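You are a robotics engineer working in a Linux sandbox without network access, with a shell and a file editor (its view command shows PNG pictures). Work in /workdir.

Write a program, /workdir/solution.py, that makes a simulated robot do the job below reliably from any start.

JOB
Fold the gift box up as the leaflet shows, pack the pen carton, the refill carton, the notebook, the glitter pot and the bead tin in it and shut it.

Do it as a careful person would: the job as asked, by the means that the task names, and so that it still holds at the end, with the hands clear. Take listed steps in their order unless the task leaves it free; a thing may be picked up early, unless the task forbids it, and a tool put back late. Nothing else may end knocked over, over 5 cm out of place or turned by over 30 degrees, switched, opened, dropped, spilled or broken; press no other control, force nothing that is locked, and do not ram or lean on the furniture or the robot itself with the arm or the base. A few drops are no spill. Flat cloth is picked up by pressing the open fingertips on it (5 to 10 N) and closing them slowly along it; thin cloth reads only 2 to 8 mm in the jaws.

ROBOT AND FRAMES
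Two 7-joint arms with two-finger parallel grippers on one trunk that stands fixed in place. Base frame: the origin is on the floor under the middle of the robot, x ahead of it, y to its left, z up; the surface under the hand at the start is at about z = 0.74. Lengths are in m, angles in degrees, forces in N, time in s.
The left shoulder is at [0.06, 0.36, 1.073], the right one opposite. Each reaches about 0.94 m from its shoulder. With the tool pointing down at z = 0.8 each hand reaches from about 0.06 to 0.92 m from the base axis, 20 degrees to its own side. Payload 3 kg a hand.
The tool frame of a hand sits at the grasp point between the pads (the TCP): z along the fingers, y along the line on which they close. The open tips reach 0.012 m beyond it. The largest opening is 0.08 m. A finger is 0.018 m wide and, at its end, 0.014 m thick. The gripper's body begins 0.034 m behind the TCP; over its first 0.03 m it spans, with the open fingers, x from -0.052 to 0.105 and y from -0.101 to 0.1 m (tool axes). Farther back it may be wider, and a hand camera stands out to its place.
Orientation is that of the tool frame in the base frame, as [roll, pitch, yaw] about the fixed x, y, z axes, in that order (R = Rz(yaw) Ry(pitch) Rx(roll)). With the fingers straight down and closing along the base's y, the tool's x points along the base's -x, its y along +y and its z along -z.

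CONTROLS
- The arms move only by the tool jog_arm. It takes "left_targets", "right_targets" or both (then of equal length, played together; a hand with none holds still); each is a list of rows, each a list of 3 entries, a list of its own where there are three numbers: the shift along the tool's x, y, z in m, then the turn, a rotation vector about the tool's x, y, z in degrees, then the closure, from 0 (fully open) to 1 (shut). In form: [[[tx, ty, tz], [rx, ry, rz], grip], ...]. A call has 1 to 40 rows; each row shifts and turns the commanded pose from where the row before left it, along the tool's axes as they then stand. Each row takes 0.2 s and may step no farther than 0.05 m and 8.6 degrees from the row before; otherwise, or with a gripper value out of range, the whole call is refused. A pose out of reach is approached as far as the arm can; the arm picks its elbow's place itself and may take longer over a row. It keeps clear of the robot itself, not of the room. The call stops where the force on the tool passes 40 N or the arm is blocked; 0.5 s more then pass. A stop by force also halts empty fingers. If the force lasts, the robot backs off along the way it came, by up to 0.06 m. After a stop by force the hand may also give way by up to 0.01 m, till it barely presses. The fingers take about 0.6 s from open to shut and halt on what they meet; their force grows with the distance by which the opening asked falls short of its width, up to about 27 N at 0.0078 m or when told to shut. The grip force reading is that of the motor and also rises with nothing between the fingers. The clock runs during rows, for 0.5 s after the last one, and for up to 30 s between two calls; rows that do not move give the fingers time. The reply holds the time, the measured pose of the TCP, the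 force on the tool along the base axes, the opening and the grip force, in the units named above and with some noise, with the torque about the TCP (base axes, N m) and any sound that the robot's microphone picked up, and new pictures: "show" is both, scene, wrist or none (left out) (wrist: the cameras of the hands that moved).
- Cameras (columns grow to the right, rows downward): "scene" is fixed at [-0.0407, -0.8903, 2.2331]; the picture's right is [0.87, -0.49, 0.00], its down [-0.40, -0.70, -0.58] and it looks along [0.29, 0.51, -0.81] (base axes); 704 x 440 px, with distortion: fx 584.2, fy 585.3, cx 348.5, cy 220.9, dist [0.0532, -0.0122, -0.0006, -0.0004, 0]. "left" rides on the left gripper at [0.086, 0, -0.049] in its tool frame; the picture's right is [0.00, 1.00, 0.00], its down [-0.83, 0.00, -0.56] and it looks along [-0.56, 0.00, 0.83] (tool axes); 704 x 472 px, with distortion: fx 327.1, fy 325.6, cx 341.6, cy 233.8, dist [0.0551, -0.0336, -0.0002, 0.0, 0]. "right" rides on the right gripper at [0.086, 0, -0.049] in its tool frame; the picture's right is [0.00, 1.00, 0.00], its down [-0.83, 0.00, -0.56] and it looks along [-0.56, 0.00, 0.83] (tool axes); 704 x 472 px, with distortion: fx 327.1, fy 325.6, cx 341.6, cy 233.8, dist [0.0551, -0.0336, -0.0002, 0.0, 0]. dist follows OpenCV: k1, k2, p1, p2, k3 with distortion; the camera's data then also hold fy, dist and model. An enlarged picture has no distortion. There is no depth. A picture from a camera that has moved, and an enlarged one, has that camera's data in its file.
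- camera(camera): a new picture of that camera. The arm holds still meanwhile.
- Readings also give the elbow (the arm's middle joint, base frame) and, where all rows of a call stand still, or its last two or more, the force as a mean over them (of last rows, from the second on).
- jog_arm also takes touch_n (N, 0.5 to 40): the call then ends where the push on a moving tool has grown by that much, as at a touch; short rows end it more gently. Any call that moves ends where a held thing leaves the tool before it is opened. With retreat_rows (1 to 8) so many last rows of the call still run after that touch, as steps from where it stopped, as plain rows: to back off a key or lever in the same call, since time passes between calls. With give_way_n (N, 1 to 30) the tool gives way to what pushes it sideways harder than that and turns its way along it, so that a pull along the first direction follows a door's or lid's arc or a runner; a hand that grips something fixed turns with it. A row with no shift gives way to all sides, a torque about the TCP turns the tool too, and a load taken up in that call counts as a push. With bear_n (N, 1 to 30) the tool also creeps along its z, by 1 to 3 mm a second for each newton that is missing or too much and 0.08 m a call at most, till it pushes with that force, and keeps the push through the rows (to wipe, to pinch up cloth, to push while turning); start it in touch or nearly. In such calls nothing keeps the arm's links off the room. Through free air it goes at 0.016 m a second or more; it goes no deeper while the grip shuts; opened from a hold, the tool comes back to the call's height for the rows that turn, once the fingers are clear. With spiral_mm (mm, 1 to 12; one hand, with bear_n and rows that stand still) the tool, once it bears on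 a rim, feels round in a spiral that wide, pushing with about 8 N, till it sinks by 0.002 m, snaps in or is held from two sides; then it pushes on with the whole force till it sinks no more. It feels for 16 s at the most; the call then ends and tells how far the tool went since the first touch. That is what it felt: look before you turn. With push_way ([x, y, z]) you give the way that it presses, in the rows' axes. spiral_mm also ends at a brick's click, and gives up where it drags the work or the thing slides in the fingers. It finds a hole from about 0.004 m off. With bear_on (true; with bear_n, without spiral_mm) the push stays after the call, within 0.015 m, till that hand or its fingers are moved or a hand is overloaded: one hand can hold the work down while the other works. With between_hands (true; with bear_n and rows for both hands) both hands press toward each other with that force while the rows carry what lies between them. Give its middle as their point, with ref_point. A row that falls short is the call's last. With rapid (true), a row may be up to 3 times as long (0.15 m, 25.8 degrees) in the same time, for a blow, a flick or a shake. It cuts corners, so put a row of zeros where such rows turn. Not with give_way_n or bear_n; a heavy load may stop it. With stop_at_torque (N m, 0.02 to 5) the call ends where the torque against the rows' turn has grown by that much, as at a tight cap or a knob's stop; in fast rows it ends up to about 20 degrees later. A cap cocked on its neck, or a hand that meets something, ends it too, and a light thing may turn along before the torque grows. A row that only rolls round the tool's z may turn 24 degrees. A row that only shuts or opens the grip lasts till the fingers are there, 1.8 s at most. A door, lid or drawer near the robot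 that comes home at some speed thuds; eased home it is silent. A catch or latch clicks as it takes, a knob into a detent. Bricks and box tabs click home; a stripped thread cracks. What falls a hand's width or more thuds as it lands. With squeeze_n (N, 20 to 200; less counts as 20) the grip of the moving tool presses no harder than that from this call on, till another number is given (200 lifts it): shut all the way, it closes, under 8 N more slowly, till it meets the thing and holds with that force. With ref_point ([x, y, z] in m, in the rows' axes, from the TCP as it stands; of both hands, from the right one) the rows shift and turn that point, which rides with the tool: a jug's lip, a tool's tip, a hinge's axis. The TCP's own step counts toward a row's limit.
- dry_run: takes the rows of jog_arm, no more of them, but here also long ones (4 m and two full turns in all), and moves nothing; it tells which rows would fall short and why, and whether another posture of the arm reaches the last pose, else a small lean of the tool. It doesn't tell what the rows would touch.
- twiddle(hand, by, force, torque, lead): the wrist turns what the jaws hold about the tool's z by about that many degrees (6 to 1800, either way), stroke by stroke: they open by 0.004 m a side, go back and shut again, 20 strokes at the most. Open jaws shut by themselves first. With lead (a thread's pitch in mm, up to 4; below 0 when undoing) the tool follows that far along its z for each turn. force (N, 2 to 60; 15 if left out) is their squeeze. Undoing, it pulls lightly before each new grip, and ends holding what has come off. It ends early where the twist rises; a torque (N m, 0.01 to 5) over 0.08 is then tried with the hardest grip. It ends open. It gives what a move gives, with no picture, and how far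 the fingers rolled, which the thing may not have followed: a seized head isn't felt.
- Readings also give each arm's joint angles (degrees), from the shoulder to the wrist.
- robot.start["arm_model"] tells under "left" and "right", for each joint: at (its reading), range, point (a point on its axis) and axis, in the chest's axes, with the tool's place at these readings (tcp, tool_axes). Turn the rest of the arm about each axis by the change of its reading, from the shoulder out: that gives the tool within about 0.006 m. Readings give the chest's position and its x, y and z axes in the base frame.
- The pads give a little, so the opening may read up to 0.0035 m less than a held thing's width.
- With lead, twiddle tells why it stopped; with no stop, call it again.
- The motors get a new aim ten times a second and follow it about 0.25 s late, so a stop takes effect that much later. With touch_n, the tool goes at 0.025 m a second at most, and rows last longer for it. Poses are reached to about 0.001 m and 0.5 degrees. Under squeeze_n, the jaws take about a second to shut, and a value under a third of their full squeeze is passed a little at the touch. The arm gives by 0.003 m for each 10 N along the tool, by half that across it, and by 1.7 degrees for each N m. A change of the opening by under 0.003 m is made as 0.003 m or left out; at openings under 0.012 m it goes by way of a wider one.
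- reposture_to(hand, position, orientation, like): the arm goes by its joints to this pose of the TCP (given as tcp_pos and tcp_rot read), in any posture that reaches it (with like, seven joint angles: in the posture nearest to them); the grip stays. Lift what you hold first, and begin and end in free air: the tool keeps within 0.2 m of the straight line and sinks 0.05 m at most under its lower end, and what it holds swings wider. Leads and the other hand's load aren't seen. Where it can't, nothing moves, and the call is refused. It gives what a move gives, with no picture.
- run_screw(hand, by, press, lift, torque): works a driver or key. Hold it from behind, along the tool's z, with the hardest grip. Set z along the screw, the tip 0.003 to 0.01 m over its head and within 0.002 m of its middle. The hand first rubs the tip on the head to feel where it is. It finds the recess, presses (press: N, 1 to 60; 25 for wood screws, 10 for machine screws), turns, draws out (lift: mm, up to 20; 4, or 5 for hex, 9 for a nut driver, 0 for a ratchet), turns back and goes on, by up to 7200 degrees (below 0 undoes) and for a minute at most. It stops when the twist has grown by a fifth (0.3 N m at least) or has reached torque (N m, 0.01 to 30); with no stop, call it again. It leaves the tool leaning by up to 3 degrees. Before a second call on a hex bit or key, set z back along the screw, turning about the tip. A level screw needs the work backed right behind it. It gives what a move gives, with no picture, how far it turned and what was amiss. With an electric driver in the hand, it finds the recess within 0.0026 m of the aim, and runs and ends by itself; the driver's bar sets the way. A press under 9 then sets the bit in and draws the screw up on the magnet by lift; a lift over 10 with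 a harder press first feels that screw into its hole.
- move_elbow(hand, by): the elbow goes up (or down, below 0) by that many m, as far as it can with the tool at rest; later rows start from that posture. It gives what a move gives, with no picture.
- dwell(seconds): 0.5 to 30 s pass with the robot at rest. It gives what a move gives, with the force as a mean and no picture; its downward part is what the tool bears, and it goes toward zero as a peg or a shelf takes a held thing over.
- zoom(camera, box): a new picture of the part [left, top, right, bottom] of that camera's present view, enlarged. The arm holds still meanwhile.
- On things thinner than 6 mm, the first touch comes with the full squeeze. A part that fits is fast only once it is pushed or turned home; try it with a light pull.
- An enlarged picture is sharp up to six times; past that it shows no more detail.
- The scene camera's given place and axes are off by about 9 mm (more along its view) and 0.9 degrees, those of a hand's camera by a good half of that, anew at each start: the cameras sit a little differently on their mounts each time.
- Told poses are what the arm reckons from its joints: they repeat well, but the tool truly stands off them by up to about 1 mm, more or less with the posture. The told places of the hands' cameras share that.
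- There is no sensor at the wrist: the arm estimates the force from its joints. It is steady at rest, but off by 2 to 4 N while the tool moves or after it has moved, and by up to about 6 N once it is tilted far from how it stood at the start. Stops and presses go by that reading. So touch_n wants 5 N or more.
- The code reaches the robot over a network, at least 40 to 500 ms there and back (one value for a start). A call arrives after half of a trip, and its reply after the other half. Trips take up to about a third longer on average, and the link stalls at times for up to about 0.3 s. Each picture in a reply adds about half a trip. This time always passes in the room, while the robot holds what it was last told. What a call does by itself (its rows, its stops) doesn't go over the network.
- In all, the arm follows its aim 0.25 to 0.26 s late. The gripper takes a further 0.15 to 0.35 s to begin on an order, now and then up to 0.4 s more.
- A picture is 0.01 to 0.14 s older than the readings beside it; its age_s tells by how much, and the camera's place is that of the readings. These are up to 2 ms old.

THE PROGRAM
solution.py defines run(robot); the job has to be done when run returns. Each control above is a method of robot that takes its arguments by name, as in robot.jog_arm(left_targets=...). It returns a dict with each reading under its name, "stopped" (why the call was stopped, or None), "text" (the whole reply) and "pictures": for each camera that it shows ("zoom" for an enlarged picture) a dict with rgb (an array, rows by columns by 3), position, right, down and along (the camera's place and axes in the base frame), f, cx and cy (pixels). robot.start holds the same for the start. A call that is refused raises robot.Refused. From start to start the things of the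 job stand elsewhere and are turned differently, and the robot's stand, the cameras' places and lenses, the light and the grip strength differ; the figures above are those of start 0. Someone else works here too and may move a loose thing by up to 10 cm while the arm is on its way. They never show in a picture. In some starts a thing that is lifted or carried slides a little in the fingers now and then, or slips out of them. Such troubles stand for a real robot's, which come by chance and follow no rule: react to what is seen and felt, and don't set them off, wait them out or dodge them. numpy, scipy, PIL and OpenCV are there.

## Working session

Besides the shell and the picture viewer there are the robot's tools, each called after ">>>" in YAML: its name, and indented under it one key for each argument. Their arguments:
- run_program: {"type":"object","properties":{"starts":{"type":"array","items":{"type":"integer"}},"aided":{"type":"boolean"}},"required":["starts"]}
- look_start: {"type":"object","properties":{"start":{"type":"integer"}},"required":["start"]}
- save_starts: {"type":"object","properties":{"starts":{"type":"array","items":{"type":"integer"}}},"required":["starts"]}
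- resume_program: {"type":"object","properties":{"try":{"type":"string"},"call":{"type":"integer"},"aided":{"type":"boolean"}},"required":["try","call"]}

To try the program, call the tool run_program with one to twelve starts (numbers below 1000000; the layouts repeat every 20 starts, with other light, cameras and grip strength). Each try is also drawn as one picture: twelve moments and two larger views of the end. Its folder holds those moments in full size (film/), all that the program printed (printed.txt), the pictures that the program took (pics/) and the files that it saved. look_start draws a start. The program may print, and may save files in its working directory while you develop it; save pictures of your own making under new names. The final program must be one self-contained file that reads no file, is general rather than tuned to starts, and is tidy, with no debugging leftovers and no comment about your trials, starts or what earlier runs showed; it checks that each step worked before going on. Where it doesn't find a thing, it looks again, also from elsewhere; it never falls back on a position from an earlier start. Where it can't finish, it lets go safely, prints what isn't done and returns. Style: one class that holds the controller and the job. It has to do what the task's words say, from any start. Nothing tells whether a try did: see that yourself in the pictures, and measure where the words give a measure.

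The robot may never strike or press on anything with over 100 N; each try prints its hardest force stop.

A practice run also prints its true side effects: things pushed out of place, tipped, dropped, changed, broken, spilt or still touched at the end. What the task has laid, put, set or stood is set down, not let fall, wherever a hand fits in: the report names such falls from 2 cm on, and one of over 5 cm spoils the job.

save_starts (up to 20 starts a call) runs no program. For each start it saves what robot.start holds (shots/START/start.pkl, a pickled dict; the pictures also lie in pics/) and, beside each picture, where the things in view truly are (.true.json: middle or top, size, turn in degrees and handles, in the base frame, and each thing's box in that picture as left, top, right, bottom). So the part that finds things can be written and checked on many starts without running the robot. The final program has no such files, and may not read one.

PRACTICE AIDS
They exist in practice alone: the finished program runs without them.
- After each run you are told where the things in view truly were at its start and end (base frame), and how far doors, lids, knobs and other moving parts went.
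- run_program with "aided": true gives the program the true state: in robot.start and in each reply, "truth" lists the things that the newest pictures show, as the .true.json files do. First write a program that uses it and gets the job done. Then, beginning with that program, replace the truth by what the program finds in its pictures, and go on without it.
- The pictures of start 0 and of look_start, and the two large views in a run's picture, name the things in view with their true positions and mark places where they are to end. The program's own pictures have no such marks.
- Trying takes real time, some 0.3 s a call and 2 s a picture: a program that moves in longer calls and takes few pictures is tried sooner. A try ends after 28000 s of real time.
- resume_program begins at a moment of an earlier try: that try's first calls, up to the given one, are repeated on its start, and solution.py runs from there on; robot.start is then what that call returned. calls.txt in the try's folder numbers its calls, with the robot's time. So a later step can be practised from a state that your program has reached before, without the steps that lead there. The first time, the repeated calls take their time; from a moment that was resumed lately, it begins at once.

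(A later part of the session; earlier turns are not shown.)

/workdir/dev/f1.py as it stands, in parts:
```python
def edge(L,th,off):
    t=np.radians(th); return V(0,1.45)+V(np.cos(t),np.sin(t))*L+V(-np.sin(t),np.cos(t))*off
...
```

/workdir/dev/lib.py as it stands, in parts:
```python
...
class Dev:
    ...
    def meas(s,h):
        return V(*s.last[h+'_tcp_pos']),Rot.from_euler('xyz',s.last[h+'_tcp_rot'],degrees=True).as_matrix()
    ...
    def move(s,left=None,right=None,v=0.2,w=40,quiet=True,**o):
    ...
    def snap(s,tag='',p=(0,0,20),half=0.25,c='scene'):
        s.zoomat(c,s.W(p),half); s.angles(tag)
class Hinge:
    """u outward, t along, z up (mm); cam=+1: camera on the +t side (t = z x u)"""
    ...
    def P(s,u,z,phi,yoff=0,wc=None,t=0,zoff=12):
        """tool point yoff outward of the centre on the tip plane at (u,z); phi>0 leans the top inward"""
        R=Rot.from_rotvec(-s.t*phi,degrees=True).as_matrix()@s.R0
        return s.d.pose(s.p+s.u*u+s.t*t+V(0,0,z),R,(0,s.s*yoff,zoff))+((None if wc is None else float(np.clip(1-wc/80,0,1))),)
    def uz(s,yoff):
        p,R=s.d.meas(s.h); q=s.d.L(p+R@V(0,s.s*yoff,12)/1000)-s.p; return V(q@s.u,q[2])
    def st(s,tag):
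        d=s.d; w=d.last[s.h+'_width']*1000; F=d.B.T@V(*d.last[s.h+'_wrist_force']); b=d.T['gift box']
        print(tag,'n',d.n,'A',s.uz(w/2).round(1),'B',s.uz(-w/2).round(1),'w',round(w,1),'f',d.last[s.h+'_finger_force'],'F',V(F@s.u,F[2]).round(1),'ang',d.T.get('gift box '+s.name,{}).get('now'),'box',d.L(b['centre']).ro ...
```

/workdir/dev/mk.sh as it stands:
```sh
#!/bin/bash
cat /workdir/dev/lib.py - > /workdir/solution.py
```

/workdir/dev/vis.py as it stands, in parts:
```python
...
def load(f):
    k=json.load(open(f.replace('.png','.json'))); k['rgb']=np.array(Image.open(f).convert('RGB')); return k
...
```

```bash
cd /workdir; ls; ls runs dev; cat dev/lib.py; cat dev/f1.py dev/f2.py
```

```text
dev
pics
runs
shots
solution.py
start0
tmp
dev:
f1.py
f2.py
lib.py
mk.sh
vis.py

runs:
002_start2
003_start3
004_start10
005_start10
006_start10
007_start10
008_start10
009_start10
010_start10
011_start16
012_start10
013_start10
014_start10
015_start10
016_start10
017_start10
import json, math, pickle
import numpy as np, cv2
from scipy.spatial.transform import Rotation as Rot
np.set_printoptions(precision=4,suppress=True,linewidth=200)
def rx(a): return Rot.from_euler('x',a,degrees=True).as_matrix()
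def ry(a): return Rot.from_euler('y',a,degrees=True).as_matrix()
def rz(a): return Rot.from_euler('z',a,degrees=True).as_matrix()
DOWN=np.diag([-1.,1,-1])
V=lambda *a: np.array(a,float)
class Dev:
    def __init__(s,robot,frame=None):
        s.r=robot; s.last=robot.start; s.cmd={}; s.grip={}; s.T={}; s.n=0
        for h in('left','right'):
            s.cmd[h]=s.meas(h); s.grip[h]=float(np.clip(1-robot.start[h+'_width']/0.08,0,1))
            if s.grip[h]<0.01: s.grip[h]=0.
            if s.grip[h]>0.98: s.grip[h]=1.
        s.note(robot.start)
        if frame is not None: s.setframe(*frame)
        elif 'gift box' in s.T: s.truthframe()
    def setframe(s,x,y,yaw): s.o=V(x,y,0.74); s.B=rz(yaw); s.yaw=yaw
    def truthframe(s):
        b=s.T['gift box']; s.setframe(b['centre'][0],b['centre'][1],(b['yaw']+360)%360-180)
    def note(s,r):
        if 'left_tcp_pos' in r and 'right_tcp_pos' in r: s.last=r
        else: s.last={**s.last,**r}
        t=r.get('truth')
        if t:
            s.fresh=[x['name'] for x in t]
            for x in t: s.T[x['name']]=x
        return r
    def meas(s,h):
        return V(*s.last[h+'_tcp_pos']),Rot.from_euler('xyz',s.last[h+'_tcp_rot'],degrees=True).as_matrix()
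    def W(s,p): return s.o+s.B@(np.array(p,float)/1000)
    def L(s,p): return 1000*s.B.T@(np.array(p,float)-s.o)
    def tip(s,h):
        p,R=s.meas(h); return s.L(p+R@V(0,0,0.012))
    def pose(s,p,R,off=(0,0,12)):
        """tool point off (mm) at box point p (mm), R in box axes"""
        Rw=s.B@R; return s.W(p)-Rw@(np.array(off,float)/1000),Rw
    def path(s,h,way,v,w):
        p,R=s.cmd[h]; g=s.grip[h]; out=[]
        for q in way:
            p2,R2=q[0],q[1]; g2=q[2] if len(q)>2 and q[2] is not None else g
            rv=Rot.from_matrix(R.T@R2).as_rotvec()
            n=max(1,math.ceil(np.linalg.norm(p2-p)/(v*0.2)-1e-6),math.ceil(np.degrees(np.linalg.norm(rv))/(w*0.2)-1e-6))
            for k in range(1,n+1): out.append((p+(p2-p)*k/n,R@Rot.from_rotvec(rv*k/n).as_matrix(),g2))
            p,R,g=p2,R2,g2
        return out
    def move(s,left=None,right=None,v=0.2,w=40,quiet=True,**o):
        P={h:s.path(h,way,v,w) for h,way in(('left',left),('right',right)) if way}
        n=max(len(p) for p in P.values())
        for h in P: P[h]+= [P[h][-1]]*(n-len(P[h]))
        for i in range(0,n,40):
            a={}
            for h in P:
                p,R=s.cmd[h]; rows=[]
                for p2,R2,g in P[h][i:i+40]:
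                    rows.append([(R.T@(p2-p)).tolist(),Rot.from_matrix(R.T@R2).as_rotvec(degrees=True).tolist(),float(g)]); p,R=p2,R2
                a[h+'_targets']=rows; s.cmd[h]=(p,R); s.grip[h]=g
            r=s.note(s.r.jog_arm(**a,**o)); s.n+=1
            if not quiet: print(r['text'])
            if r['stopped']:
                print('  call',s.n,'stopped:',r['stopped'])
                for h in P: s.cmd[h]=s.meas(h)
                return r
            for h in P:
                e=np.linalg.norm(s.meas(h)[0]-s.cmd[h][0])
                if e>0.004: print('  call',s.n,h,'off by',round(e,4))
        return r
    def state(s,tag=''):
        print(tag,'n',s.n,'t',s.last['time_s'],' '.join(f"{h[0]} tip {s.tip(h).round(1)} F {(s.B.T@V(*s.last[h+'_wrist_force'])).round(1)} w {s.last[h+'_width']}" for h in('left','right')))
    def angles(s,tag=''):
        b=s.T['gift box']
        print(tag,'n',s.n,'box',s.L(b['centre']).round(0),round((b['yaw']-s.yaw+360)%360-180,1),'tilt',b['tilt'],{n[9:]:s.T[n]['now'] for n in s.fresh if 'now' in s.T[n] and abs(s.T[n]['now'])>0.5})
    def cam(s,c):
        s.n+=1; return s.note(s.r.camera(camera=c))['pictures'][c]
    def zoomat(s,c,pw,half):
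        k=s.camd(c); d=pw-V(*k['position']); z=d@V(*k['along'])
        u=k['cx']+k['f']*(d@V(*k['right']))/z; vv=k['cy']+k['f']*(d@V(*k['down']))/z; r=k['f']*half/z
        H,W=k['rgb'].shape[:2]; a=H/W
        s.n+=1
        return s.note(s.r.zoom(camera=c,box=[max(0,u-r),max(0,vv-r*a),min(W,u+r),min(H,vv+r*a)]))['pictures']['zoom']
    def camd(s,c):
        if c=='scene':
            if not hasattr(s,'sc'): s.sc=s.r.start.get('pictures',{}).get('scene') or s.cam('scene')
            return s.sc
        p,R=s.meas(c)
        return dict(position=p+R@V(.086,0,-.049),right=R@V(0,1,0),down=R@V(-.827,0,-.562),along=R@V(-.562,0,.827),f=327,cx=342,cy=234,rgb=np.zeros((472,704)))
    def snap(s,tag='',p=(0,0,20),half=0.25,c='scene'):
        s.zoomat(c,s.W(p),half); s.angles(tag)
class Hinge:
    """u outward, t along, z up (mm); cam=+1: camera on the +t side (t = z x u)"""
    def __init__(s,d,hand,p,udir,cam,name,z0=0):
        s.d=d; s.h=hand; s.p=V(p[0],p[1],z0); s.u=V(udir[0],udir[1],0); s.t=np.cross(V(0,0,1),s.u); s.name=name
        x=s.t*cam; z=V(0,0,-1); y=np.cross(z,x); s.R0=np.stack([x,y,z],1); s.s=float(np.sign(y@s.u))
    def P(s,u,z,phi,yoff=0,wc=None,t=0,zoff=12):
        """tool point yoff outward of the centre on the tip plane at (u,z); phi>0 leans the top inward"""
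        R=Rot.from_rotvec(-s.t*phi,degrees=True).as_matrix()@s.R0
        return s.d.pose(s.p+s.u*u+s.t*t+V(0,0,z),R,(0,s.s*yoff,zoff))+((None if wc is None else float(np.clip(1-wc/80,0,1))),)
    def uz(s,yoff):
        p,R=s.d.meas(s.h); q=s.d.L(p+R@V(0,s.s*yoff,12)/1000)-s.p; return V(q@s.u,q[2])
    def st(s,tag):
        d=s.d; w=d.last[s.h+'_width']*1000; F=d.B.T@V(*d.last[s.h+'_wrist_force']); b=d.T['gift box']
        print(tag,'n',d.n,'A',s.uz(w/2).round(1),'B',s.uz(-w/2).round(1),'w',round(w,1),'f',d.last[s.h+'_finger_force'],'F',V(F@s.u,F[2]).round(1),'ang',d.T.get('gift box '+s.name,{}).get('now'),'box',d.L(b['centre']).round(0),round((b['yaw']-d.yaw+360)%360-180,1),b['tilt'])
def edge(L,th,off):
    t=np.radians(th); return V(0,1.45)+V(np.cos(t),np.sin(t))*L+V(-np.sin(t),np.cos(t))*off
def lift(H,L,th0,thmax,short=4.5,deep=8,dbg=8):
    d=H.d; h=H.h; mv=lambda way,**o:d.move(**{h:way},**o)
    first=th0==0
    E0=edge(L,th0,-1.45); ub=E0[0]+3.5-80; ph=-2.0 if first else 0
    mv([H.P(ub,40,ph,-40,80),H.P(ub,7,ph,-40,80)]); 
    mv([H.P(ub,1.5,ph,-40,80)],v=0.01); H.st('press')
    w=E0[0]-ub; wc=w-2.5
    mv([H.P(ub,1.5,ph,-w/2,wc)]*3); H.st('take up')
    w0=d.last[h+'_width']*1000; B=H.uz(-w0/2); ph=-0.7 if first else 1
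    mv([H.P(B[0],2.9-deep,ph,-w0/2,wc)],v=0.015); H.st('press')
    wc=min(wc-3.1,w0-short-1)
    mv([H.P(B[0],2.9-deep,ph,-w0/2+0.5,wc)]*3); H.st('squeeze')
    w0=d.last[h+'_width']*1000; A=H.uz(w0/2); B=H.uz(-w0/2)
    off=A[1]-1.45 if first else -1.45
    E0=edge(L,th0,off); sh=V(A[0]-E0[0],0); hh=E0[1]-A[1]; C=V(B[0]-13,2.9)
    way=[]
    for th in np.arange(th0+2,thmax+1,2.):
        E=edge(L,th,off)+sh
        D=E-C; n=np.linalg.norm(D); phi=np.degrees(np.arctan2(D[1],D[0])-np.arcsin((hh-min(1,(th-th0)/10)*1.3)/n)); w=np.sqrt(n*n-hh*hh)-13
        if w-wc<short-1.5: wc-=3.1
        way.append(H.P(E[0],E[1]-deep+0.8,phi+1.3*min(1,(th-th0)/4),w/2,wc,zoff=12-hh))
        if dbg and (th-th0)%dbg==0: mv(way,v=0.1,w=20); H.st(f'{th} wc {wc:.1f} w {w:.1f}'); way=[]
    if way: mv(way,v=0.1,w=20); H.st('end')
    mv([H.P(E[0],E[1],phi,w/2,wc,zoff=12-hh),H.P(E[0]+2,E[1]+3,phi,w/2,80,zoff=12-hh)]+[H.P(E[0]+2,E[1]+3,phi,w/2,80,zoff=12-hh)]*3,v=0.03); H.st('open')
    mv([H.P(E[0]+10,E[1]+25,phi,w/2+4,80)],v=0.05); H.st('up')
def pinch_pose(H,th,r,wc,dz=0.5):
    t=np.radians(th); return H.P(r*np.cos(t),1.45+dz+r*np.sin(t),th-90,0,wc)
def arc(H,a,b,r,wc,step=4): 
    return [pinch_pose(H,x,r,wc) for x in np.linspace(a,b,int(abs(b-a)/step)+2)[1:]]
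def contact(L,th,C,hh,pmax=30):
    """lean and opening at which the outer pad touches the flap at angle th; C: heel of the inner finger"""
    t=np.radians(th); a=V(np.cos(t),np.sin(t)); n=V(np.sin(t),-np.cos(t)); O=V(0,1.45)+1.45*n
    D=O+L*a-C; r=np.linalg.norm(D)
    phi=min(pmax,np.degrees(np.arctan2(D[1],D[0])-np.arcsin(hh/r))) if th<100 else pmax
    p=np.radians(phi); e=V(np.cos(p),np.sin(p)); k=V(-np.sin(p),np.cos(p))
    hE=D@k
    h=min(hE,17) if th<phi+90 else -1.3
    rr=(h-(O-C)@k)/(a@k) if h!=hE else L
    return phi,(O+rr*a-C)@e-13
def anchored(H,C,phi,w,deep,wc):
    p=np.radians(phi); lift=max(0,1.3*np.cos(p)-8*np.sin(p)) if phi<9 else 0
    return H.P(C[0],C[1]+lift-deep,phi+0.1*deep+0.5,-w/2-13,wc,zoff=10.7)
def sweep(H,L,th0,thmax,ub=None,short=2.5,deep=4,dbg=0,pmax=29):
    d=H.d; h=H.h; mv=lambda way,**o:d.move(**{h:way},**o)
    E0=edge(L,th0,-1.45); ub=max(E0[0]+4-80,ub or -99)
    ph=max(0,np.degrees(np.arctan2(E0[1]-2.9-14,E0[0]-ub)))
    C=V(ub-13,2.9)
    mv([anchored(H,C,ph,80,-45,80),anchored(H,C,ph,80,-4,80)])
    mv([anchored(H,C,ph,80,deep,80)],v=0.01); H.st('press')
    p=np.radians(ph); hh=(E0-C)@V(-np.sin(p),np.cos(p))
    wc=80; way=[]; th=th0; prev=(ph,80)
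    plan=[]
    while th<thmax:
        phi,w=contact(L,th,C,hh,pmax)
        k=int(max(abs(w-prev[1])/1.0,abs(phi-prev[0])/1.5))
        if k>=1 or th+0.5>=thmax:
            for i in range(1,max(k,1)+1): plan.append((th,prev[0]+(phi-prev[0])*i/max(k,1),prev[1]+(w-prev[1])*i/max(k,1)))
            prev=(phi,w)
        th+=0.5
    nxt=th0+dbg
    for i,(th,phi,w) in enumerate(plan):
        if plan[min(i+1,len(plan)-1)][2]-wc<short-1.5: wc-=3.1
        way.append(anchored(H,C,phi,w,deep,wc))
        if dbg and th>=nxt: 
            r=mv(way,v=0.1,w=20); H.st(f'{th} phi {phi:.0f} wc {wc:.1f} w {w:.1f}'); way=[]; nxt+=dbg
            if r['stopped']: break
    if way: mv(way,v=0.1,w=20); H.st(f'end {th} phi {phi:.0f} wc {wc:.1f} w {w:.1f}')
    return C,phi,w,wc
```

View /workdir/start0/pics/000_scene.png

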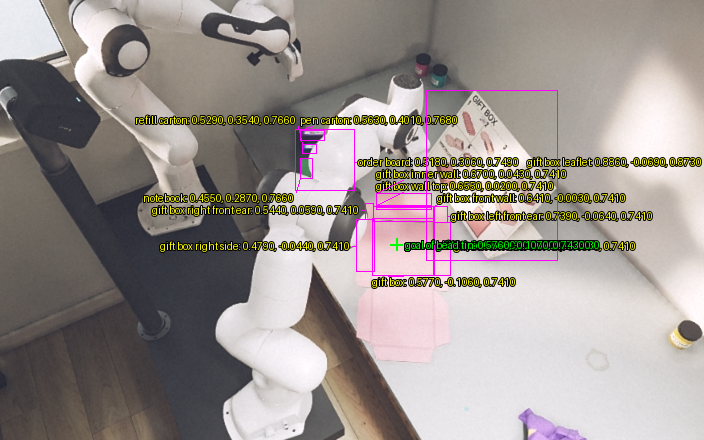

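```bash
cd /workdir; cat runs/015_start10/printed.txt | head -30; cat runs/015_start10/calls.txt | cut -c1-150 | head -30; python -c "
import json
t=json.load(open('shots/10/pics/000_scene.true.json'))
for x in (t if isinstance(t,list) else t['things']): print(x)
" | cut -c1-330
```

```text
press n 4 A [50.9  0.6] B [-29.1   3.2] w 80.0 f 0.1 F [1.3 5.5] ang 0.0 box [0. 0. 1.] 0.0 0
take up n 5 A [46.2  0.8] B [-27.6   3.2] w 73.8 f 0.1 F [1.9 5.7] ang 0.0 box [2. 0. 1.] 0.0 0
  call 6 right off by 0.0075
press n 6 A [46.1  0.8] B [-27.7   3. ] w 73.8 f 0.0 F [ 5.5 18.3] ang 0.0 box [2. 0. 1.] 0.0 0
  call 7 right off by 0.0076
squeeze n 7 A [42.5  0.9] B [-27.    2.9] w 69.6 f 4.3 F [ 6.8 17.4] ang 0.1 box [ 5. -1.  1.] 0.0 0
  call 8 right off by 0.0081
8.0 wc 65.2 w 69.3 n 8 A [41.2  7. ] B [-27.7   3.2] w 69.0 f 9.2 F [ 7.4 18.7] ang 7.6 box [ 6. -1.  1.] 0.0 0
  call 9 right off by 0.0077
16.0 wc 65.2 w 68.6 n 9 A [39.5 12.7] B [-28.4   3.7] w 68.5 f 7.5 F [ 4.8 17.8] ang 14.5 box [ 6. -1.  1.] 0.0 0
  call 10 right off by 0.0074
24.0 wc 62.1 w 67.6 n 10 A [37.1 18.9] B [-28.8   4.3] w 67.5 f 12.9 F [ 5.5 18.5] ang 22.4 box [ 7. -1.  1.] 0.0 0
  call 11 right off by 0.0077
32.0 wc 62.1 w 66.1 n 11 A [34.1 25.2] B [-28.9   5.5] w 66.0 f 9.1 F [ 5.5 18.9] ang 30.7 box [ 7. -1.  1.] 0.0 0
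  call 12 right off by 0.0079
40.0 wc 59.0 w 64.3 n 12 A [30.2 31. ] B [-26.9   6.9] w 62.0 f 7.4 F [ 8.3 24.6] ang 38.7 box [ 7. -1.  1.] 0.0 0
  call 13 right off by 0.0077
48.0 wc 59.0 w 62.1 n 13 A [25.8 35.5] B [-27.6   7.8] w 60.2 f 2.7 F [ 8.3 22. ] ang 46.1 box [ 7. -1.  1.] 0.0 0
open n 14 A [37.  45.1] B [-33.1   9. ] w 78.9 f 0.0 F [2.5 5.6] ang 19.3 box [13. -1.  1.] -1.0 0
up n 15 A [41.3 63.3] B [-29.7  26.4] w 80.0 f 0.0 F [ 0.6 -0.8] ang 19.3 box [13. -1.  1.] -1.0 0
1 3.0 s jog_arm
2 3.4 s camera
3 5.2 s jog_arm
4 6.7 s jog_arm
5 8.2 s jog_arm
6 9.6 s jog_arm
7 11.6 s jog_arm
8 13.4 s jog_arm
9 15.1 s jog_arm
10 16.8 s jog_arm
11 18.6 s jog_arm
12 20.9 s jog_arm
13 22.8 s jog_arm
14 24.9 s jog_arm
15 26.6 s jog_arm
16 27.0 s camera
{'name': 'gift box', 'centre': [0.576, -0.201, 0.741], 'size': [0.183, 0.193, 0.003], 'yaw': 178.0, 'tilt': 0, 'foot_top_z': [0.74, 0.743], 'box': [268, 157, 408, 275]}
{'name': 'pen carton', 'centre': [0.607, 0.142, 0.768], 'size': [0.148, 0.024, 0.02], 'yaw': -171.0, 'tilt': 0, 'foot_top_z': [0.758, 0.778], 'box': [218, 67, 279, 117]}
{'name': 'gift box inside', 'top': [0.576, -0.203, 0.743], 'size': [0.156, 0.156], 'yaw': 178.0}
{'name': 'refill carton', 'centre': [0.606, 0.2, 0.766], 'size': [0.118, 0.022, 0.017], 'yaw': -168.0, 'tilt': 0, 'foot_top_z': [0.758, 0.775], 'box': [210, 57, 258, 98]}
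{'name': 'notebook', 'centre': [0.625, 0.298, 0.766], 'size': [0.054, 0.076, 0.017], 'yaw': -165.0, 'tilt': 0, 'foot_top_z': [0.758, 0.775], 'box': [196, 34, 239, 66]}
{'name': 'glitter pot', 'centre': [0.539, 0.256, 0.767], 'size': [0.035, 0.035, 0.019], 'yaw': -169.0, 'tilt': 0, 'foot_top_z': [0.758, 0.777], 'box': [184, 67, 202, 85]}
{'name': 'bead tin', 'centre': [0.524, 0.329, 0.767], 'size': [0.041, 0.041, 0.019], 'yaw': -169.0, 'tilt': 0, 'foot_top_z': [0.758, 0.777], 'box': [159, 50, 180, 70]}
{'name': 'gift box left side', 'centre': [0.692, -0.205, 0.741], 'moves': 'turns', 'axis': [-0.03, -1.0, 0.0], 'pivot': [0.668, -0.204, 0.741], 'now': 0.0, 'shut_open': [90.0, 0.0], 'box': [347, 147, 426, 221]}
{'name': 'gift box left front ear', 'centre': [0.696, -0.083, 0.741], 'handles': [[0.687, -0.06, 0.741]], 'moves': 'turns', 'axis': [1.0, -0.03, 0.0], 'pivot': [0.696, -0.112, 0.741], 'now': -0.0, 'shut_open': [90.0, 0.0], 'box': [331, 132, 365, 157]}
{'name': 'gift box front wall', 'centre': [0.581, -0.08, 0.741], 'moves': 'turns', 'axis': [1.0, -0.03, 0.0], 'pivot': [0.58, -0.105, 0.741], 'now': -0.0, 'shut_open': [90.0, 0.0], 'box': [254, 141, 346, 202]}
{'name': 'gift box wall top', 'centre': [0.582, -0.053, 0.741], 'moves': 'turns', 'axis': [1.0, -0.03, 0.0], 'pivot': [0.581, -0.057, 0.741], 'now': -0.0, 'shut_open': [90.0, 0.0], 'box': [255, 140, 331, 184]}
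{'name': 'gift box inner wall', 'centre': [0.582, -0.026, 0.741], 'handles': [[0.583, -0.011, 0.741]], 'moves': 'turns', 'axis': [1.0, -0.03, 0.0], 'pivot': [0.582, -0.05, 0.741], 'now': 0.0, 'shut_open': [90.0, 0.0], 'box': [244, 127, 328, 182]}
{'name': 'gift box leaflet', 'centre': [0.902, -0.201, 0.873], 'size': [0.42, 0.193, 0.265], 'yaw': -90.0, 'tilt': 0, 'foot_top_z': [0.74, 1.005], 'box': [361, -5, 613, 220]}
{'name': 'gift box left back ear', 'centre': [0.688, -0.325, 0.741], 'handles': [[0.677, -0.345, 0.741]], 'moves': 'turns', 'axis': [-1.0, 0.03, 0.0], 'pivot': [0.689, -0.298, 0.741], 'now': 0.0, 'shut_open': [90.0, 0.0], 'box': [408, 208, 441, 240]}
{'name': 'gift box back wall', 'centre': [0.572, -0.322, 0.741], 'moves': 'turns', 'axis': [-1.0, 0.03, 0.0], 'pivot': [0.573, -0.298, 0.741], 'now': -0.0, 'shut_open': [90.0, 0.0], 'box': [328, 222, 425, 295]}
{'name': 'order board', 'centre': [0.587, 0.245, 0.749], 'size': [0.19, 0.28, 0.018], 'yaw': -169.0, 'tilt': 0, 'foot_top_z': [0.74, 0.758], 'box': [144, 32, 293, 135]}
```

```bash
cd /workdir; cat > dev/f3.py <<'EOF'
def onwall(H,th,r,phi,wc,push=0,yoff=0):
    t=np.radians(th); r=r-push
    return H.P(r*np.cos(t),1.45+r*np.sin(t),phi,yoff,wc)
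def grab(H,L,th0,h=13,lean=-30):
    d=H.d; mv=lambda way,**o:d.move(**{H.h:way},**o)
    E=edge(L,th0,-1.45); w=46
    mv([H.P(E[0]+8,E[1]+40,lean,w/2,w,zoff=12-h),H.P(E[0]+5,E[1]+2.5,lean,w/2,w,zoff=12-h)]); H.st('at')
    way=[]
    for th in np.linspace(th0,90+lean,8):
        E=edge(L,th,-1.45); w=max(0,h*np.tan(np.radians(90+lean-th))+3)
        way.append(H.P(E[0],E[1],lean,w/2,w if th<90+lean-1 else 0,zoff=12-h))
    mv([way[0][:2]+(H.d.grip[H.h],)],v=0.02)
    mv([way[0]]*3+way+[way[-1]]*3,v=0.05); H.st('pinched')
EOF
cat dev/f1.py dev/f3.py - <<'EOF' | sh dev/mk.sh
def run(robot):
    d=Dev(robot); d.grip['right']=0.
    H=Hinge(d,'right',(-91.5,0),(-1,0),1,'right side'); L=47.5
    print(H.R0, d.B.T@d.meas('right')[1])
    H.st('start')
    mv=lambda way,**o:d.move(right=way,**o)
    grab(H,L,19.3)
    d.snap('pinched',(-91,0,20),0.12)
    r=L-13
    mv([onwall(H,th,r,th-90,0) for th in range(65,91,5)],w=20); H.st('upright')
    mv([onwall(H,90,r,0,0,8)],touch_n=6); H.st('touch')
    z=H.uz(0)[1]; r=(z+1.5-1.45)/np.sin(np.radians(76)); print('r',r)
    H.p=H.p-H.u*r*np.cos(np.radians(76))
    for a,b in((76,100),(100,120),(120,130),(130,140),(140,150)):
        mv([onwall(H,th,r,min(28,(th-76)*0.9),0,5) for th in np.arange(a+2,b+1,2)],w=20); H.st(f'arc {b}')
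    d.snap('arc',(-91,0,20),0.12)
    mv([onwall(H,th,r,min(28,(th-76)*0.9),0,3) for th in np.arange(145,90,-5)],w=20); H.st('back')
    mv([onwall(H,95,r,10,30,0)]*4+[onwall(H,95,r+40,10,30,0)]); H.st('free')
    d.snap('end',(-91,0,20),0.12)
EOF
```

```text
(no output)
```

>>> resume_program:
  try: "015_start10"
  call: 16
  aided: true

```text
start 10: the program ran to its end; ended at 58 s after 16 calls; force stops 1, the hardest at 40 N; side effects: none; picture: runs/018_start10/film.png
truly, at the start (base frame, m): gift box middle [0.576, -0.201, 0.741], turned 178.0 degrees; pen carton middle [0.607, 0.142, 0.768], turned -171.0 degrees; gift box inside top [0.576, -0.203, 0.743], turned 178.0 degrees; refill carton middle [0.606, 0.2, 0.766], turned -168.0 degrees; notebook middle [0.625, 0.298, 0.766], turned -165.0 degrees; glitter pot middle [0.539, 0.256, 0.767], turned -169.0 degrees; bead tin middle [0.524, 0.329, 0.767], turned -169.0 degrees; gift box left side middle [0.692, -0.205, 0.741], turned to 0.0 degrees (shut 90.0, open 0.0); gift box left front ear middle [0.696, -0.083, 0.741], turned to -0.0 degrees (shut 90.0, open 0.0); gift box front wall middle [0.581, -0.08, 0.741], turned to -0.0 degrees (shut 90.0, open 0.0); gift box wall top middle [0.582, -0.053, 0.741], turned to -0.0 degrees (shut 90.0, open 0.0); gift box inner wall middle [0.582, -0.026, 0.741], turned to 0.0 degrees (shut 90.0, open 0.0); gift box leaflet middle [0.902, -0.201, 0.873], turned -90.0 degrees; gift box left back ear middle [0.688, -0.325, 0.741], turned to 0.0 degrees (shut 90.0, open 0.0); gift box back wall middle [0.572, -0.322, 0.741], turned to -0.0 degrees (shut 90.0, open 0.0); order board middle [0.587, 0.245, 0.749], turned -169.0 degrees
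truly, at the end (base frame, m): gift box middle [0.636, -0.206, 0.742], turned 177.0 degrees; pen carton middle [0.607, 0.142, 0.768], turned -171.0 degrees; gift box inside top [0.636, -0.208, 0.743], turned 177.0 degrees; refill carton middle [0.606, 0.2, 0.766], turned -168.0 degrees; notebook middle [0.625, 0.298, 0.766], turned -165.0 degrees; glitter pot middle [0.539, 0.256, 0.767], turned -169.0 degrees; bead tin middle [0.524, 0.329, 0.767], turned -169.0 degrees; gift box right side middle [0.522, -0.2, 0.75], turned to 19.8 degrees (shut 90.0, open 0.0); gift box right front ear middle [0.529, -0.078, 0.75], turned to 0.1 degrees (shut 90.0, open 0.0); gift box right back ear middle [0.515, -0.32, 0.75], turned to 0.1 degrees (shut 90.0, open 0.0); gift box front wall middle [0.642, -0.086, 0.742], turned to 0.1 degrees (shut 90.0, open 0.0); gift box back wall middle [0.629, -0.327, 0.742], turned to -0.0 degrees (shut 90.0, open 0.0); gift box wall top middle [0.644, -0.058, 0.742], turned to -0.0 degrees (shut 90.0, open 0.0); gift box inner wall middle [0.645, -0.032, 0.742], turned to -0.0 degrees (shut 90.0, open 0.0); gift box left side middle [0.751, -0.213, 0.742], turned to 1.2 degrees (shut 90.0, open 0.0); gift box right lid wing middle [0.517, -0.44, 0.742], turned to 0.2 degrees (shut 90.0, open 0.0)
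truly, parts that move: gift box left side turns from 90 (shut) to 0 (open) degrees: 0 at the start, 0 to 1.4 on the way, 1.2 at the end; gift box left front ear turns from 90 (shut) to 0 (open) degrees: -0 at the start, -0 to -0 on the way, -0 at the end; gift box front wall turns from 90 (shut) to 0 (open) degrees: -0 at the start, -0 to 0.2 on the way, 0.1 at the end; gift box wall top turns from 90 (shut) to 0 (open) degrees: -0 at the start, -0 to -0 on the way, -0 at the end; gift box inner wall turns from 90 (shut) to 0 (open) degrees: 0 at the start, 0 to 0 on the way, -0 at the end; gift box left back ear turns from 90 (shut) to 0 (open) degrees: 0 at the start, 0 to 0 on the way, 0 at the end; gift box back wall turns from 90 (shut) to 0 (open) degrees: -0 at the start, -0.1 to 0.8 on the way, -0 at the end; gift box right side turns from 90 (shut) to 0 (open) degrees: 19.3 at the start, 8.6 to 41.8 on the way, 19.8 at the end
[[ 0. -1.  0.]
 [-1. -0.  0.]
 [ 0. -0. -1.]] [[ 0.0192 -0.886  -0.4633]
 [-0.9998 -0.0186 -0.0058]
 [-0.0035  0.4633 -0.8862]]
start n 0 A [54.9 63.6] B [-16.   26.5] w 80.0 f 0.0 F [ 0.4 -0.6] ang 19.3 box [0. 0. 1.] 0.0 0
at n 1 A [43.8  8.5] B [ 4.  31.5] w 46.0 f 0.0 F [1.1 1.8] ang 8.6 box [ 3. -1.  5.] 0.0 2
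  call 2 right off by 0.0113
  call 3 stopped: stopped in row 1 (right hand): the force on the tool passed its limit at 40 N (the readings are from after the stop); the commanded pose is now the measured one
pinched n 3 A [39.4  7.4] B [27.8 14. ] w 13.4 f 0.0 F [0.3 4.8] ang 15.5 box [ 4. -1.  2.] 0.0 0
pinched n 5 box [ 4. -1.  2.] 0.0 tilt 0 {'right side': 15.5}
upright n 6 A [ 2.8 35.8] B [-3.1 35.8] w 5.9 f 25.8 F [-0.3  0.9] ang 41.8 box [32. -1.  4.] 0.0 2
touch n 7 A [ 3.6 27.8] B [-2.4 27.8] w 6.0 f 24.6 F [-0.7  0. ] ang 38.0 box [34. -1.  1.] 0.0 0
r 28.703060488703027
  call 8 stopped: stopped in row 5 (right hand): the held thing left the tool; the commanded pose is now the measured one
arc 100 n 8 A [ 2.8 24.6] B [ 2.8 24.6] w 0.0 f 17.5 F [-0.9  0. ] ang 19.8 box [47. -2.  2.] 0.0 0
arc 120 n 9 A [-11.3  22.5] B [-11.3  22.5] w 0.0 f 18.1 F [-0.8  0. ] ang 19.8 box [47. -2.  2.] 0.0 0
arc 130 n 10 A [-14.1  20.5] B [-14.1  20.5] w 0.0 f 17.6 F [-1.2 -0.1] ang 19.8 box [47. -2.  2.] 0.0 0
arc 140 n 11 A [-17.8  16.9] B [-17.8  16.9] w 0.0 f 18.1 F [-1.   0.2] ang 19.8 box [47. -2.  2.] 0.0 0
arc 150 n 12 A [-19.7  13.5] B [-19.7  13.5] w 0.0 f 17.2 F [-1.3 -0.2] ang 19.8 box [47. -2.  2.] 0.0 0
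arc n 13 box [47. -2.  2.] 0.0 tilt 0 {'right side': 19.8, 'left side': 1.2}
back n 14 A [-1.6 27.3] B [-1.6 27.3] w 0.0 f 17.9 F [-0.3 -0.6] ang 19.8 box [47. -2.  2.] 0.0 0
free n 15 A [ 9.  72.7] B [-20.6  67.5] w 30.0 f 0.0 F [-0.9 -1.3] ang 19.8 box [47. -2.  2.] 0.0 0
end n 16 box [47. -2.  2.] 0.0 tilt 0 {'right side': 19.8, 'left side': 1.2}
```

```bash
cd /workdir; python - <<'EOF'
s=open('dev/f3.py').read()
s=s.replace("mv([H.P(E[0]+8,E[1]+40,lean,w/2,w,zoff=12-h),H.P(E[0]+5,E[1]+2.5,lean,w/2,w,zoff=12-h)]); H.st('at')",
"mv([H.P(E[0]+15,E[1]+40,lean,w/2,w,zoff=12-h),H.P(E[0]+15,max(E[1],low),lean,w/2,w,zoff=12-h)]); H.st('at')")
s=s.replace("E=edge(L,th0,-1.45); w=46","E=edge(L,th0,-1.45); w=52; low=h*np.cos(np.radians(lean))+8")
s=s.replace("way.append(H.P(E[0],E[1],lean","way.append(H.P(E[0],max(low,E[1]),lean")
open('dev/f3.py','w').write(s)
t=open('solution.py').read(); open('tmp/run.py','w').write(t[t.index('def run(robot)'):])
EOF
cat dev/f1.py dev/f3.py tmp/run.py | sh dev/mk.sh
```

```text
(no output)
```

>>> resume_program:
  try: "015_start10"
  call: 16
  aided: true

```text
start 10: the program ran to its end; ended at 59 s after 16 calls; force stops 5, the hardest at 41 N; side effects: none; picture: runs/019_start10/film.png
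truly, at the start (base frame, m): gift box middle [0.576, -0.201, 0.741], turned 178.0 degrees; pen carton middle [0.607, 0.142, 0.768], turned -171.0 degrees; gift box inside top [0.576, -0.203, 0.743], turned 178.0 degrees; refill carton middle [0.606, 0.2, 0.766], turned -168.0 degrees; notebook middle [0.625, 0.298, 0.766], turned -165.0 degrees; glitter pot middle [0.539, 0.256, 0.767], turned -169.0 degrees; bead tin middle [0.524, 0.329, 0.767], turned -169.0 degrees; gift box left side middle [0.692, -0.205, 0.741], turned to 0.0 degrees (shut 90.0, open 0.0); gift box left front ear middle [0.696, -0.083, 0.741], turned to -0.0 degrees (shut 90.0, open 0.0); gift box front wall middle [0.581, -0.08, 0.741], turned to -0.0 degrees (shut 90.0, open 0.0); gift box wall top middle [0.582, -0.053, 0.741], turned to -0.0 degrees (shut 90.0, open 0.0); gift box inner wall middle [0.582, -0.026, 0.741], turned to 0.0 degrees (shut 90.0, open 0.0); gift box leaflet middle [0.902, -0.201, 0.873], turned -90.0 degrees; gift box left back ear middle [0.688, -0.325, 0.741], turned to 0.0 degrees (shut 90.0, open 0.0); gift box back wall middle [0.572, -0.322, 0.741], turned to -0.0 degrees (shut 90.0, open 0.0); order board middle [0.587, 0.245, 0.749], turned -169.0 degrees
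truly, at the end (base frame, m): gift box middle [0.628, -0.203, 0.741], turned 177.0 degrees; pen carton middle [0.607, 0.142, 0.768], turned -171.0 degrees; gift box inside top [0.628, -0.205, 0.743], turned 177.0 degrees; refill carton middle [0.606, 0.2, 0.766], turned -168.0 degrees; notebook middle [0.625, 0.298, 0.766], turned -165.0 degrees; glitter pot middle [0.539, 0.256, 0.767], turned -169.0 degrees; bead tin middle [0.524, 0.329, 0.767], turned -169.0 degrees; gift box right side middle [0.519, -0.197, 0.759], turned to 44.8 degrees (shut 90.0, open 0.0); gift box right back ear middle [0.512, -0.317, 0.758], turned to 0.1 degrees (shut 90.0, open 0.0); gift box right front ear middle [0.527, -0.075, 0.758], turned to 0.1 degrees (shut 90.0, open 0.0); gift box back wall middle [0.62, -0.324, 0.741], turned to 0.0 degrees (shut 90.0, open 0.0); gift box front wall middle [0.635, -0.083, 0.742], turned to 0.1 degrees (shut 90.0, open 0.0); gift box wall top middle [0.637, -0.056, 0.742], turned to -0.0 degrees (shut 90.0, open 0.0); gift box inner wall middle [0.638, -0.029, 0.742], turned to -0.0 degrees (shut 90.0, open 0.0); gift box left side middle [0.743, -0.21, 0.742], turned to 1.2 degrees (shut 90.0, open 0.0); gift box right lid wing middle [0.508, -0.436, 0.742], turned to 0.1 degrees (shut 90.0, open 0.0)
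truly, parts that move: gift box left side turns from 90 (shut) to 0 (open) degrees: 0 at the start, 0 to 1.6 on the way, 1.2 at the end; gift box left front ear turns from 90 (shut) to 0 (open) degrees: -0 at the start, -0 to -0 on the way, -0 at the end; gift box front wall turns from 90 (shut) to 0 (open) degrees: -0 at the start, -0 to 0.1 on the way, 0.1 at the end; gift box wall top turns from 90 (shut) to 0 (open) degrees: -0 at the start, -0 to -0 on the way, -0 at the end; gift box inner wall turns from 90 (shut) to 0 (open) degrees: 0 at the start, 0 to 0 on the way, -0 at the end; gift box left back ear turns from 90 (shut) to 0 (open) degrees: 0 at the start, 0 to 0 on the way, 0 at the end; gift box back wall turns from 90 (shut) to 0 (open) degrees: -0 at the start, -0.3 to 0.1 on the way, 0 at the end; gift box right side turns from 90 (shut) to 0 (open) degrees: 19.3 at the start, 19.3 to 83 on the way, 44.8 at the end
ang 19.3 box [0. 0. 1.] 0.0 0
at n 1 A [53.   7.4] B [ 8.1 33.5] w 51.9 f 0.0 F [0.4 0.3] ang 19.3 box [0. 0. 1.] 0.0 0
  call 2 right off by 0.008
pinched n 3 A [20.3 29.8] B [14.3 33.3] w 6.9 f 10.1 F [ 0.1 -1. ] ang 31.2 box [15. -0.  8.] 0.0 3
pinched n 5 box [15. -0.  8.] 0.0 tilt 3 {'right side': 31.2}
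upright n 6 A [ 4.5 35.7] B [-4.1 35.9] w 8.6 f 25.8 F [-1.8  0.1] ang 44.2 box [29.  2.  5.] 0.0 2
  call 7 stopped: stopped in row 1 (right hand): the force on the tool changed by as much as was asked; the commanded pose now lies on the row's line, as far along as the tool got
touch n 7 A [ 4.2 29.5] B [-4.2 29.7] w 8.5 f 25.2 F [-0.5  0.6] ang 46.8 box [29.  1.  2.] 0.0 0
r 30.559653054331495
  call 8 right off by 0.0105
arc 100 n 8 A [-1.2 38.6] B [-9.1 35.5] w 8.5 f 25.0 F [ 7.8 29. ] ang 64.4 box [32.  2.  1.] 0.0 0
  call 9 stopped: stopped in row 6 (right hand): the force on the tool passed its limit at 41 N (the readings are from after the stop); the commanded pose is now the measured one
arc 120 n 9 A [-6.1 41.6] B [-13.6  37.6] w 8.5 f 24.8 F [-0.3  4.7] ang 72.2 box [31.  1.  1.] 0.0 0
  call 10 stopped: stopped in row 2 (right hand): the force on the tool passed its limit at 40 N (the readings are from after the stop); the commanded pose is now the measured one
arc 130 n 10 A [-7.3 41.8] B [-14.5  38. ] w 8.1 f 24.7 F [0.8 6.1] ang 74.0 box [31.  1.  1.] 0.0 0
  call 11 stopped: stopped in row 2 (right hand): the force on the tool passed its limit at 40 N (the readings are from after the stop); the commanded pose is now the measured one
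arc 140 n 11 A [-10.7  42.4] B [-17.1  39. ] w 7.3 f 23.0 F [0.4 6.9] ang 77.7 box [31.  1.  1.] 0.0 0
  call 12 stopped: stopped in row 2 (right hand): the force on the tool passed its limit at 40 N (the readings are from after the stop); the commanded pose is now the measured one
arc 150 n 12 A [-12.4  42.7] B [-18.5  39.5] w 6.9 f 22.0 F [1.4 6.5] ang 79.9 box [31.  1.  1.] 0.0 0
arc n 13 box [31.  1.  1.] 0.0 tilt 0 {'right side': 79.9, 'left side': 1.2}
  call 14 stopped: stopped in row 2 (right hand): the force on the tool passed its limit at 40 N (the readings are from after the stop); the commanded pose is now the measured one
back n 14 A [-15.   43.2] B [-20.5  40.3] w 6.2 f 20.6 F [0.9 6.7] ang 83.0 box [31.  1.  1.] 0.0 0
free n 15 A [ 9.  73.5] B [-20.9  68.3] w 30.3 f 0.0 F [ 1.1 -0.4] ang 44.8 box [39.  1.  1.] 0.0 0
end n 16 box [39.  1.  1.] 0.0 tilt 0 {'right side': 44.8, 'left side': 1.2}
```

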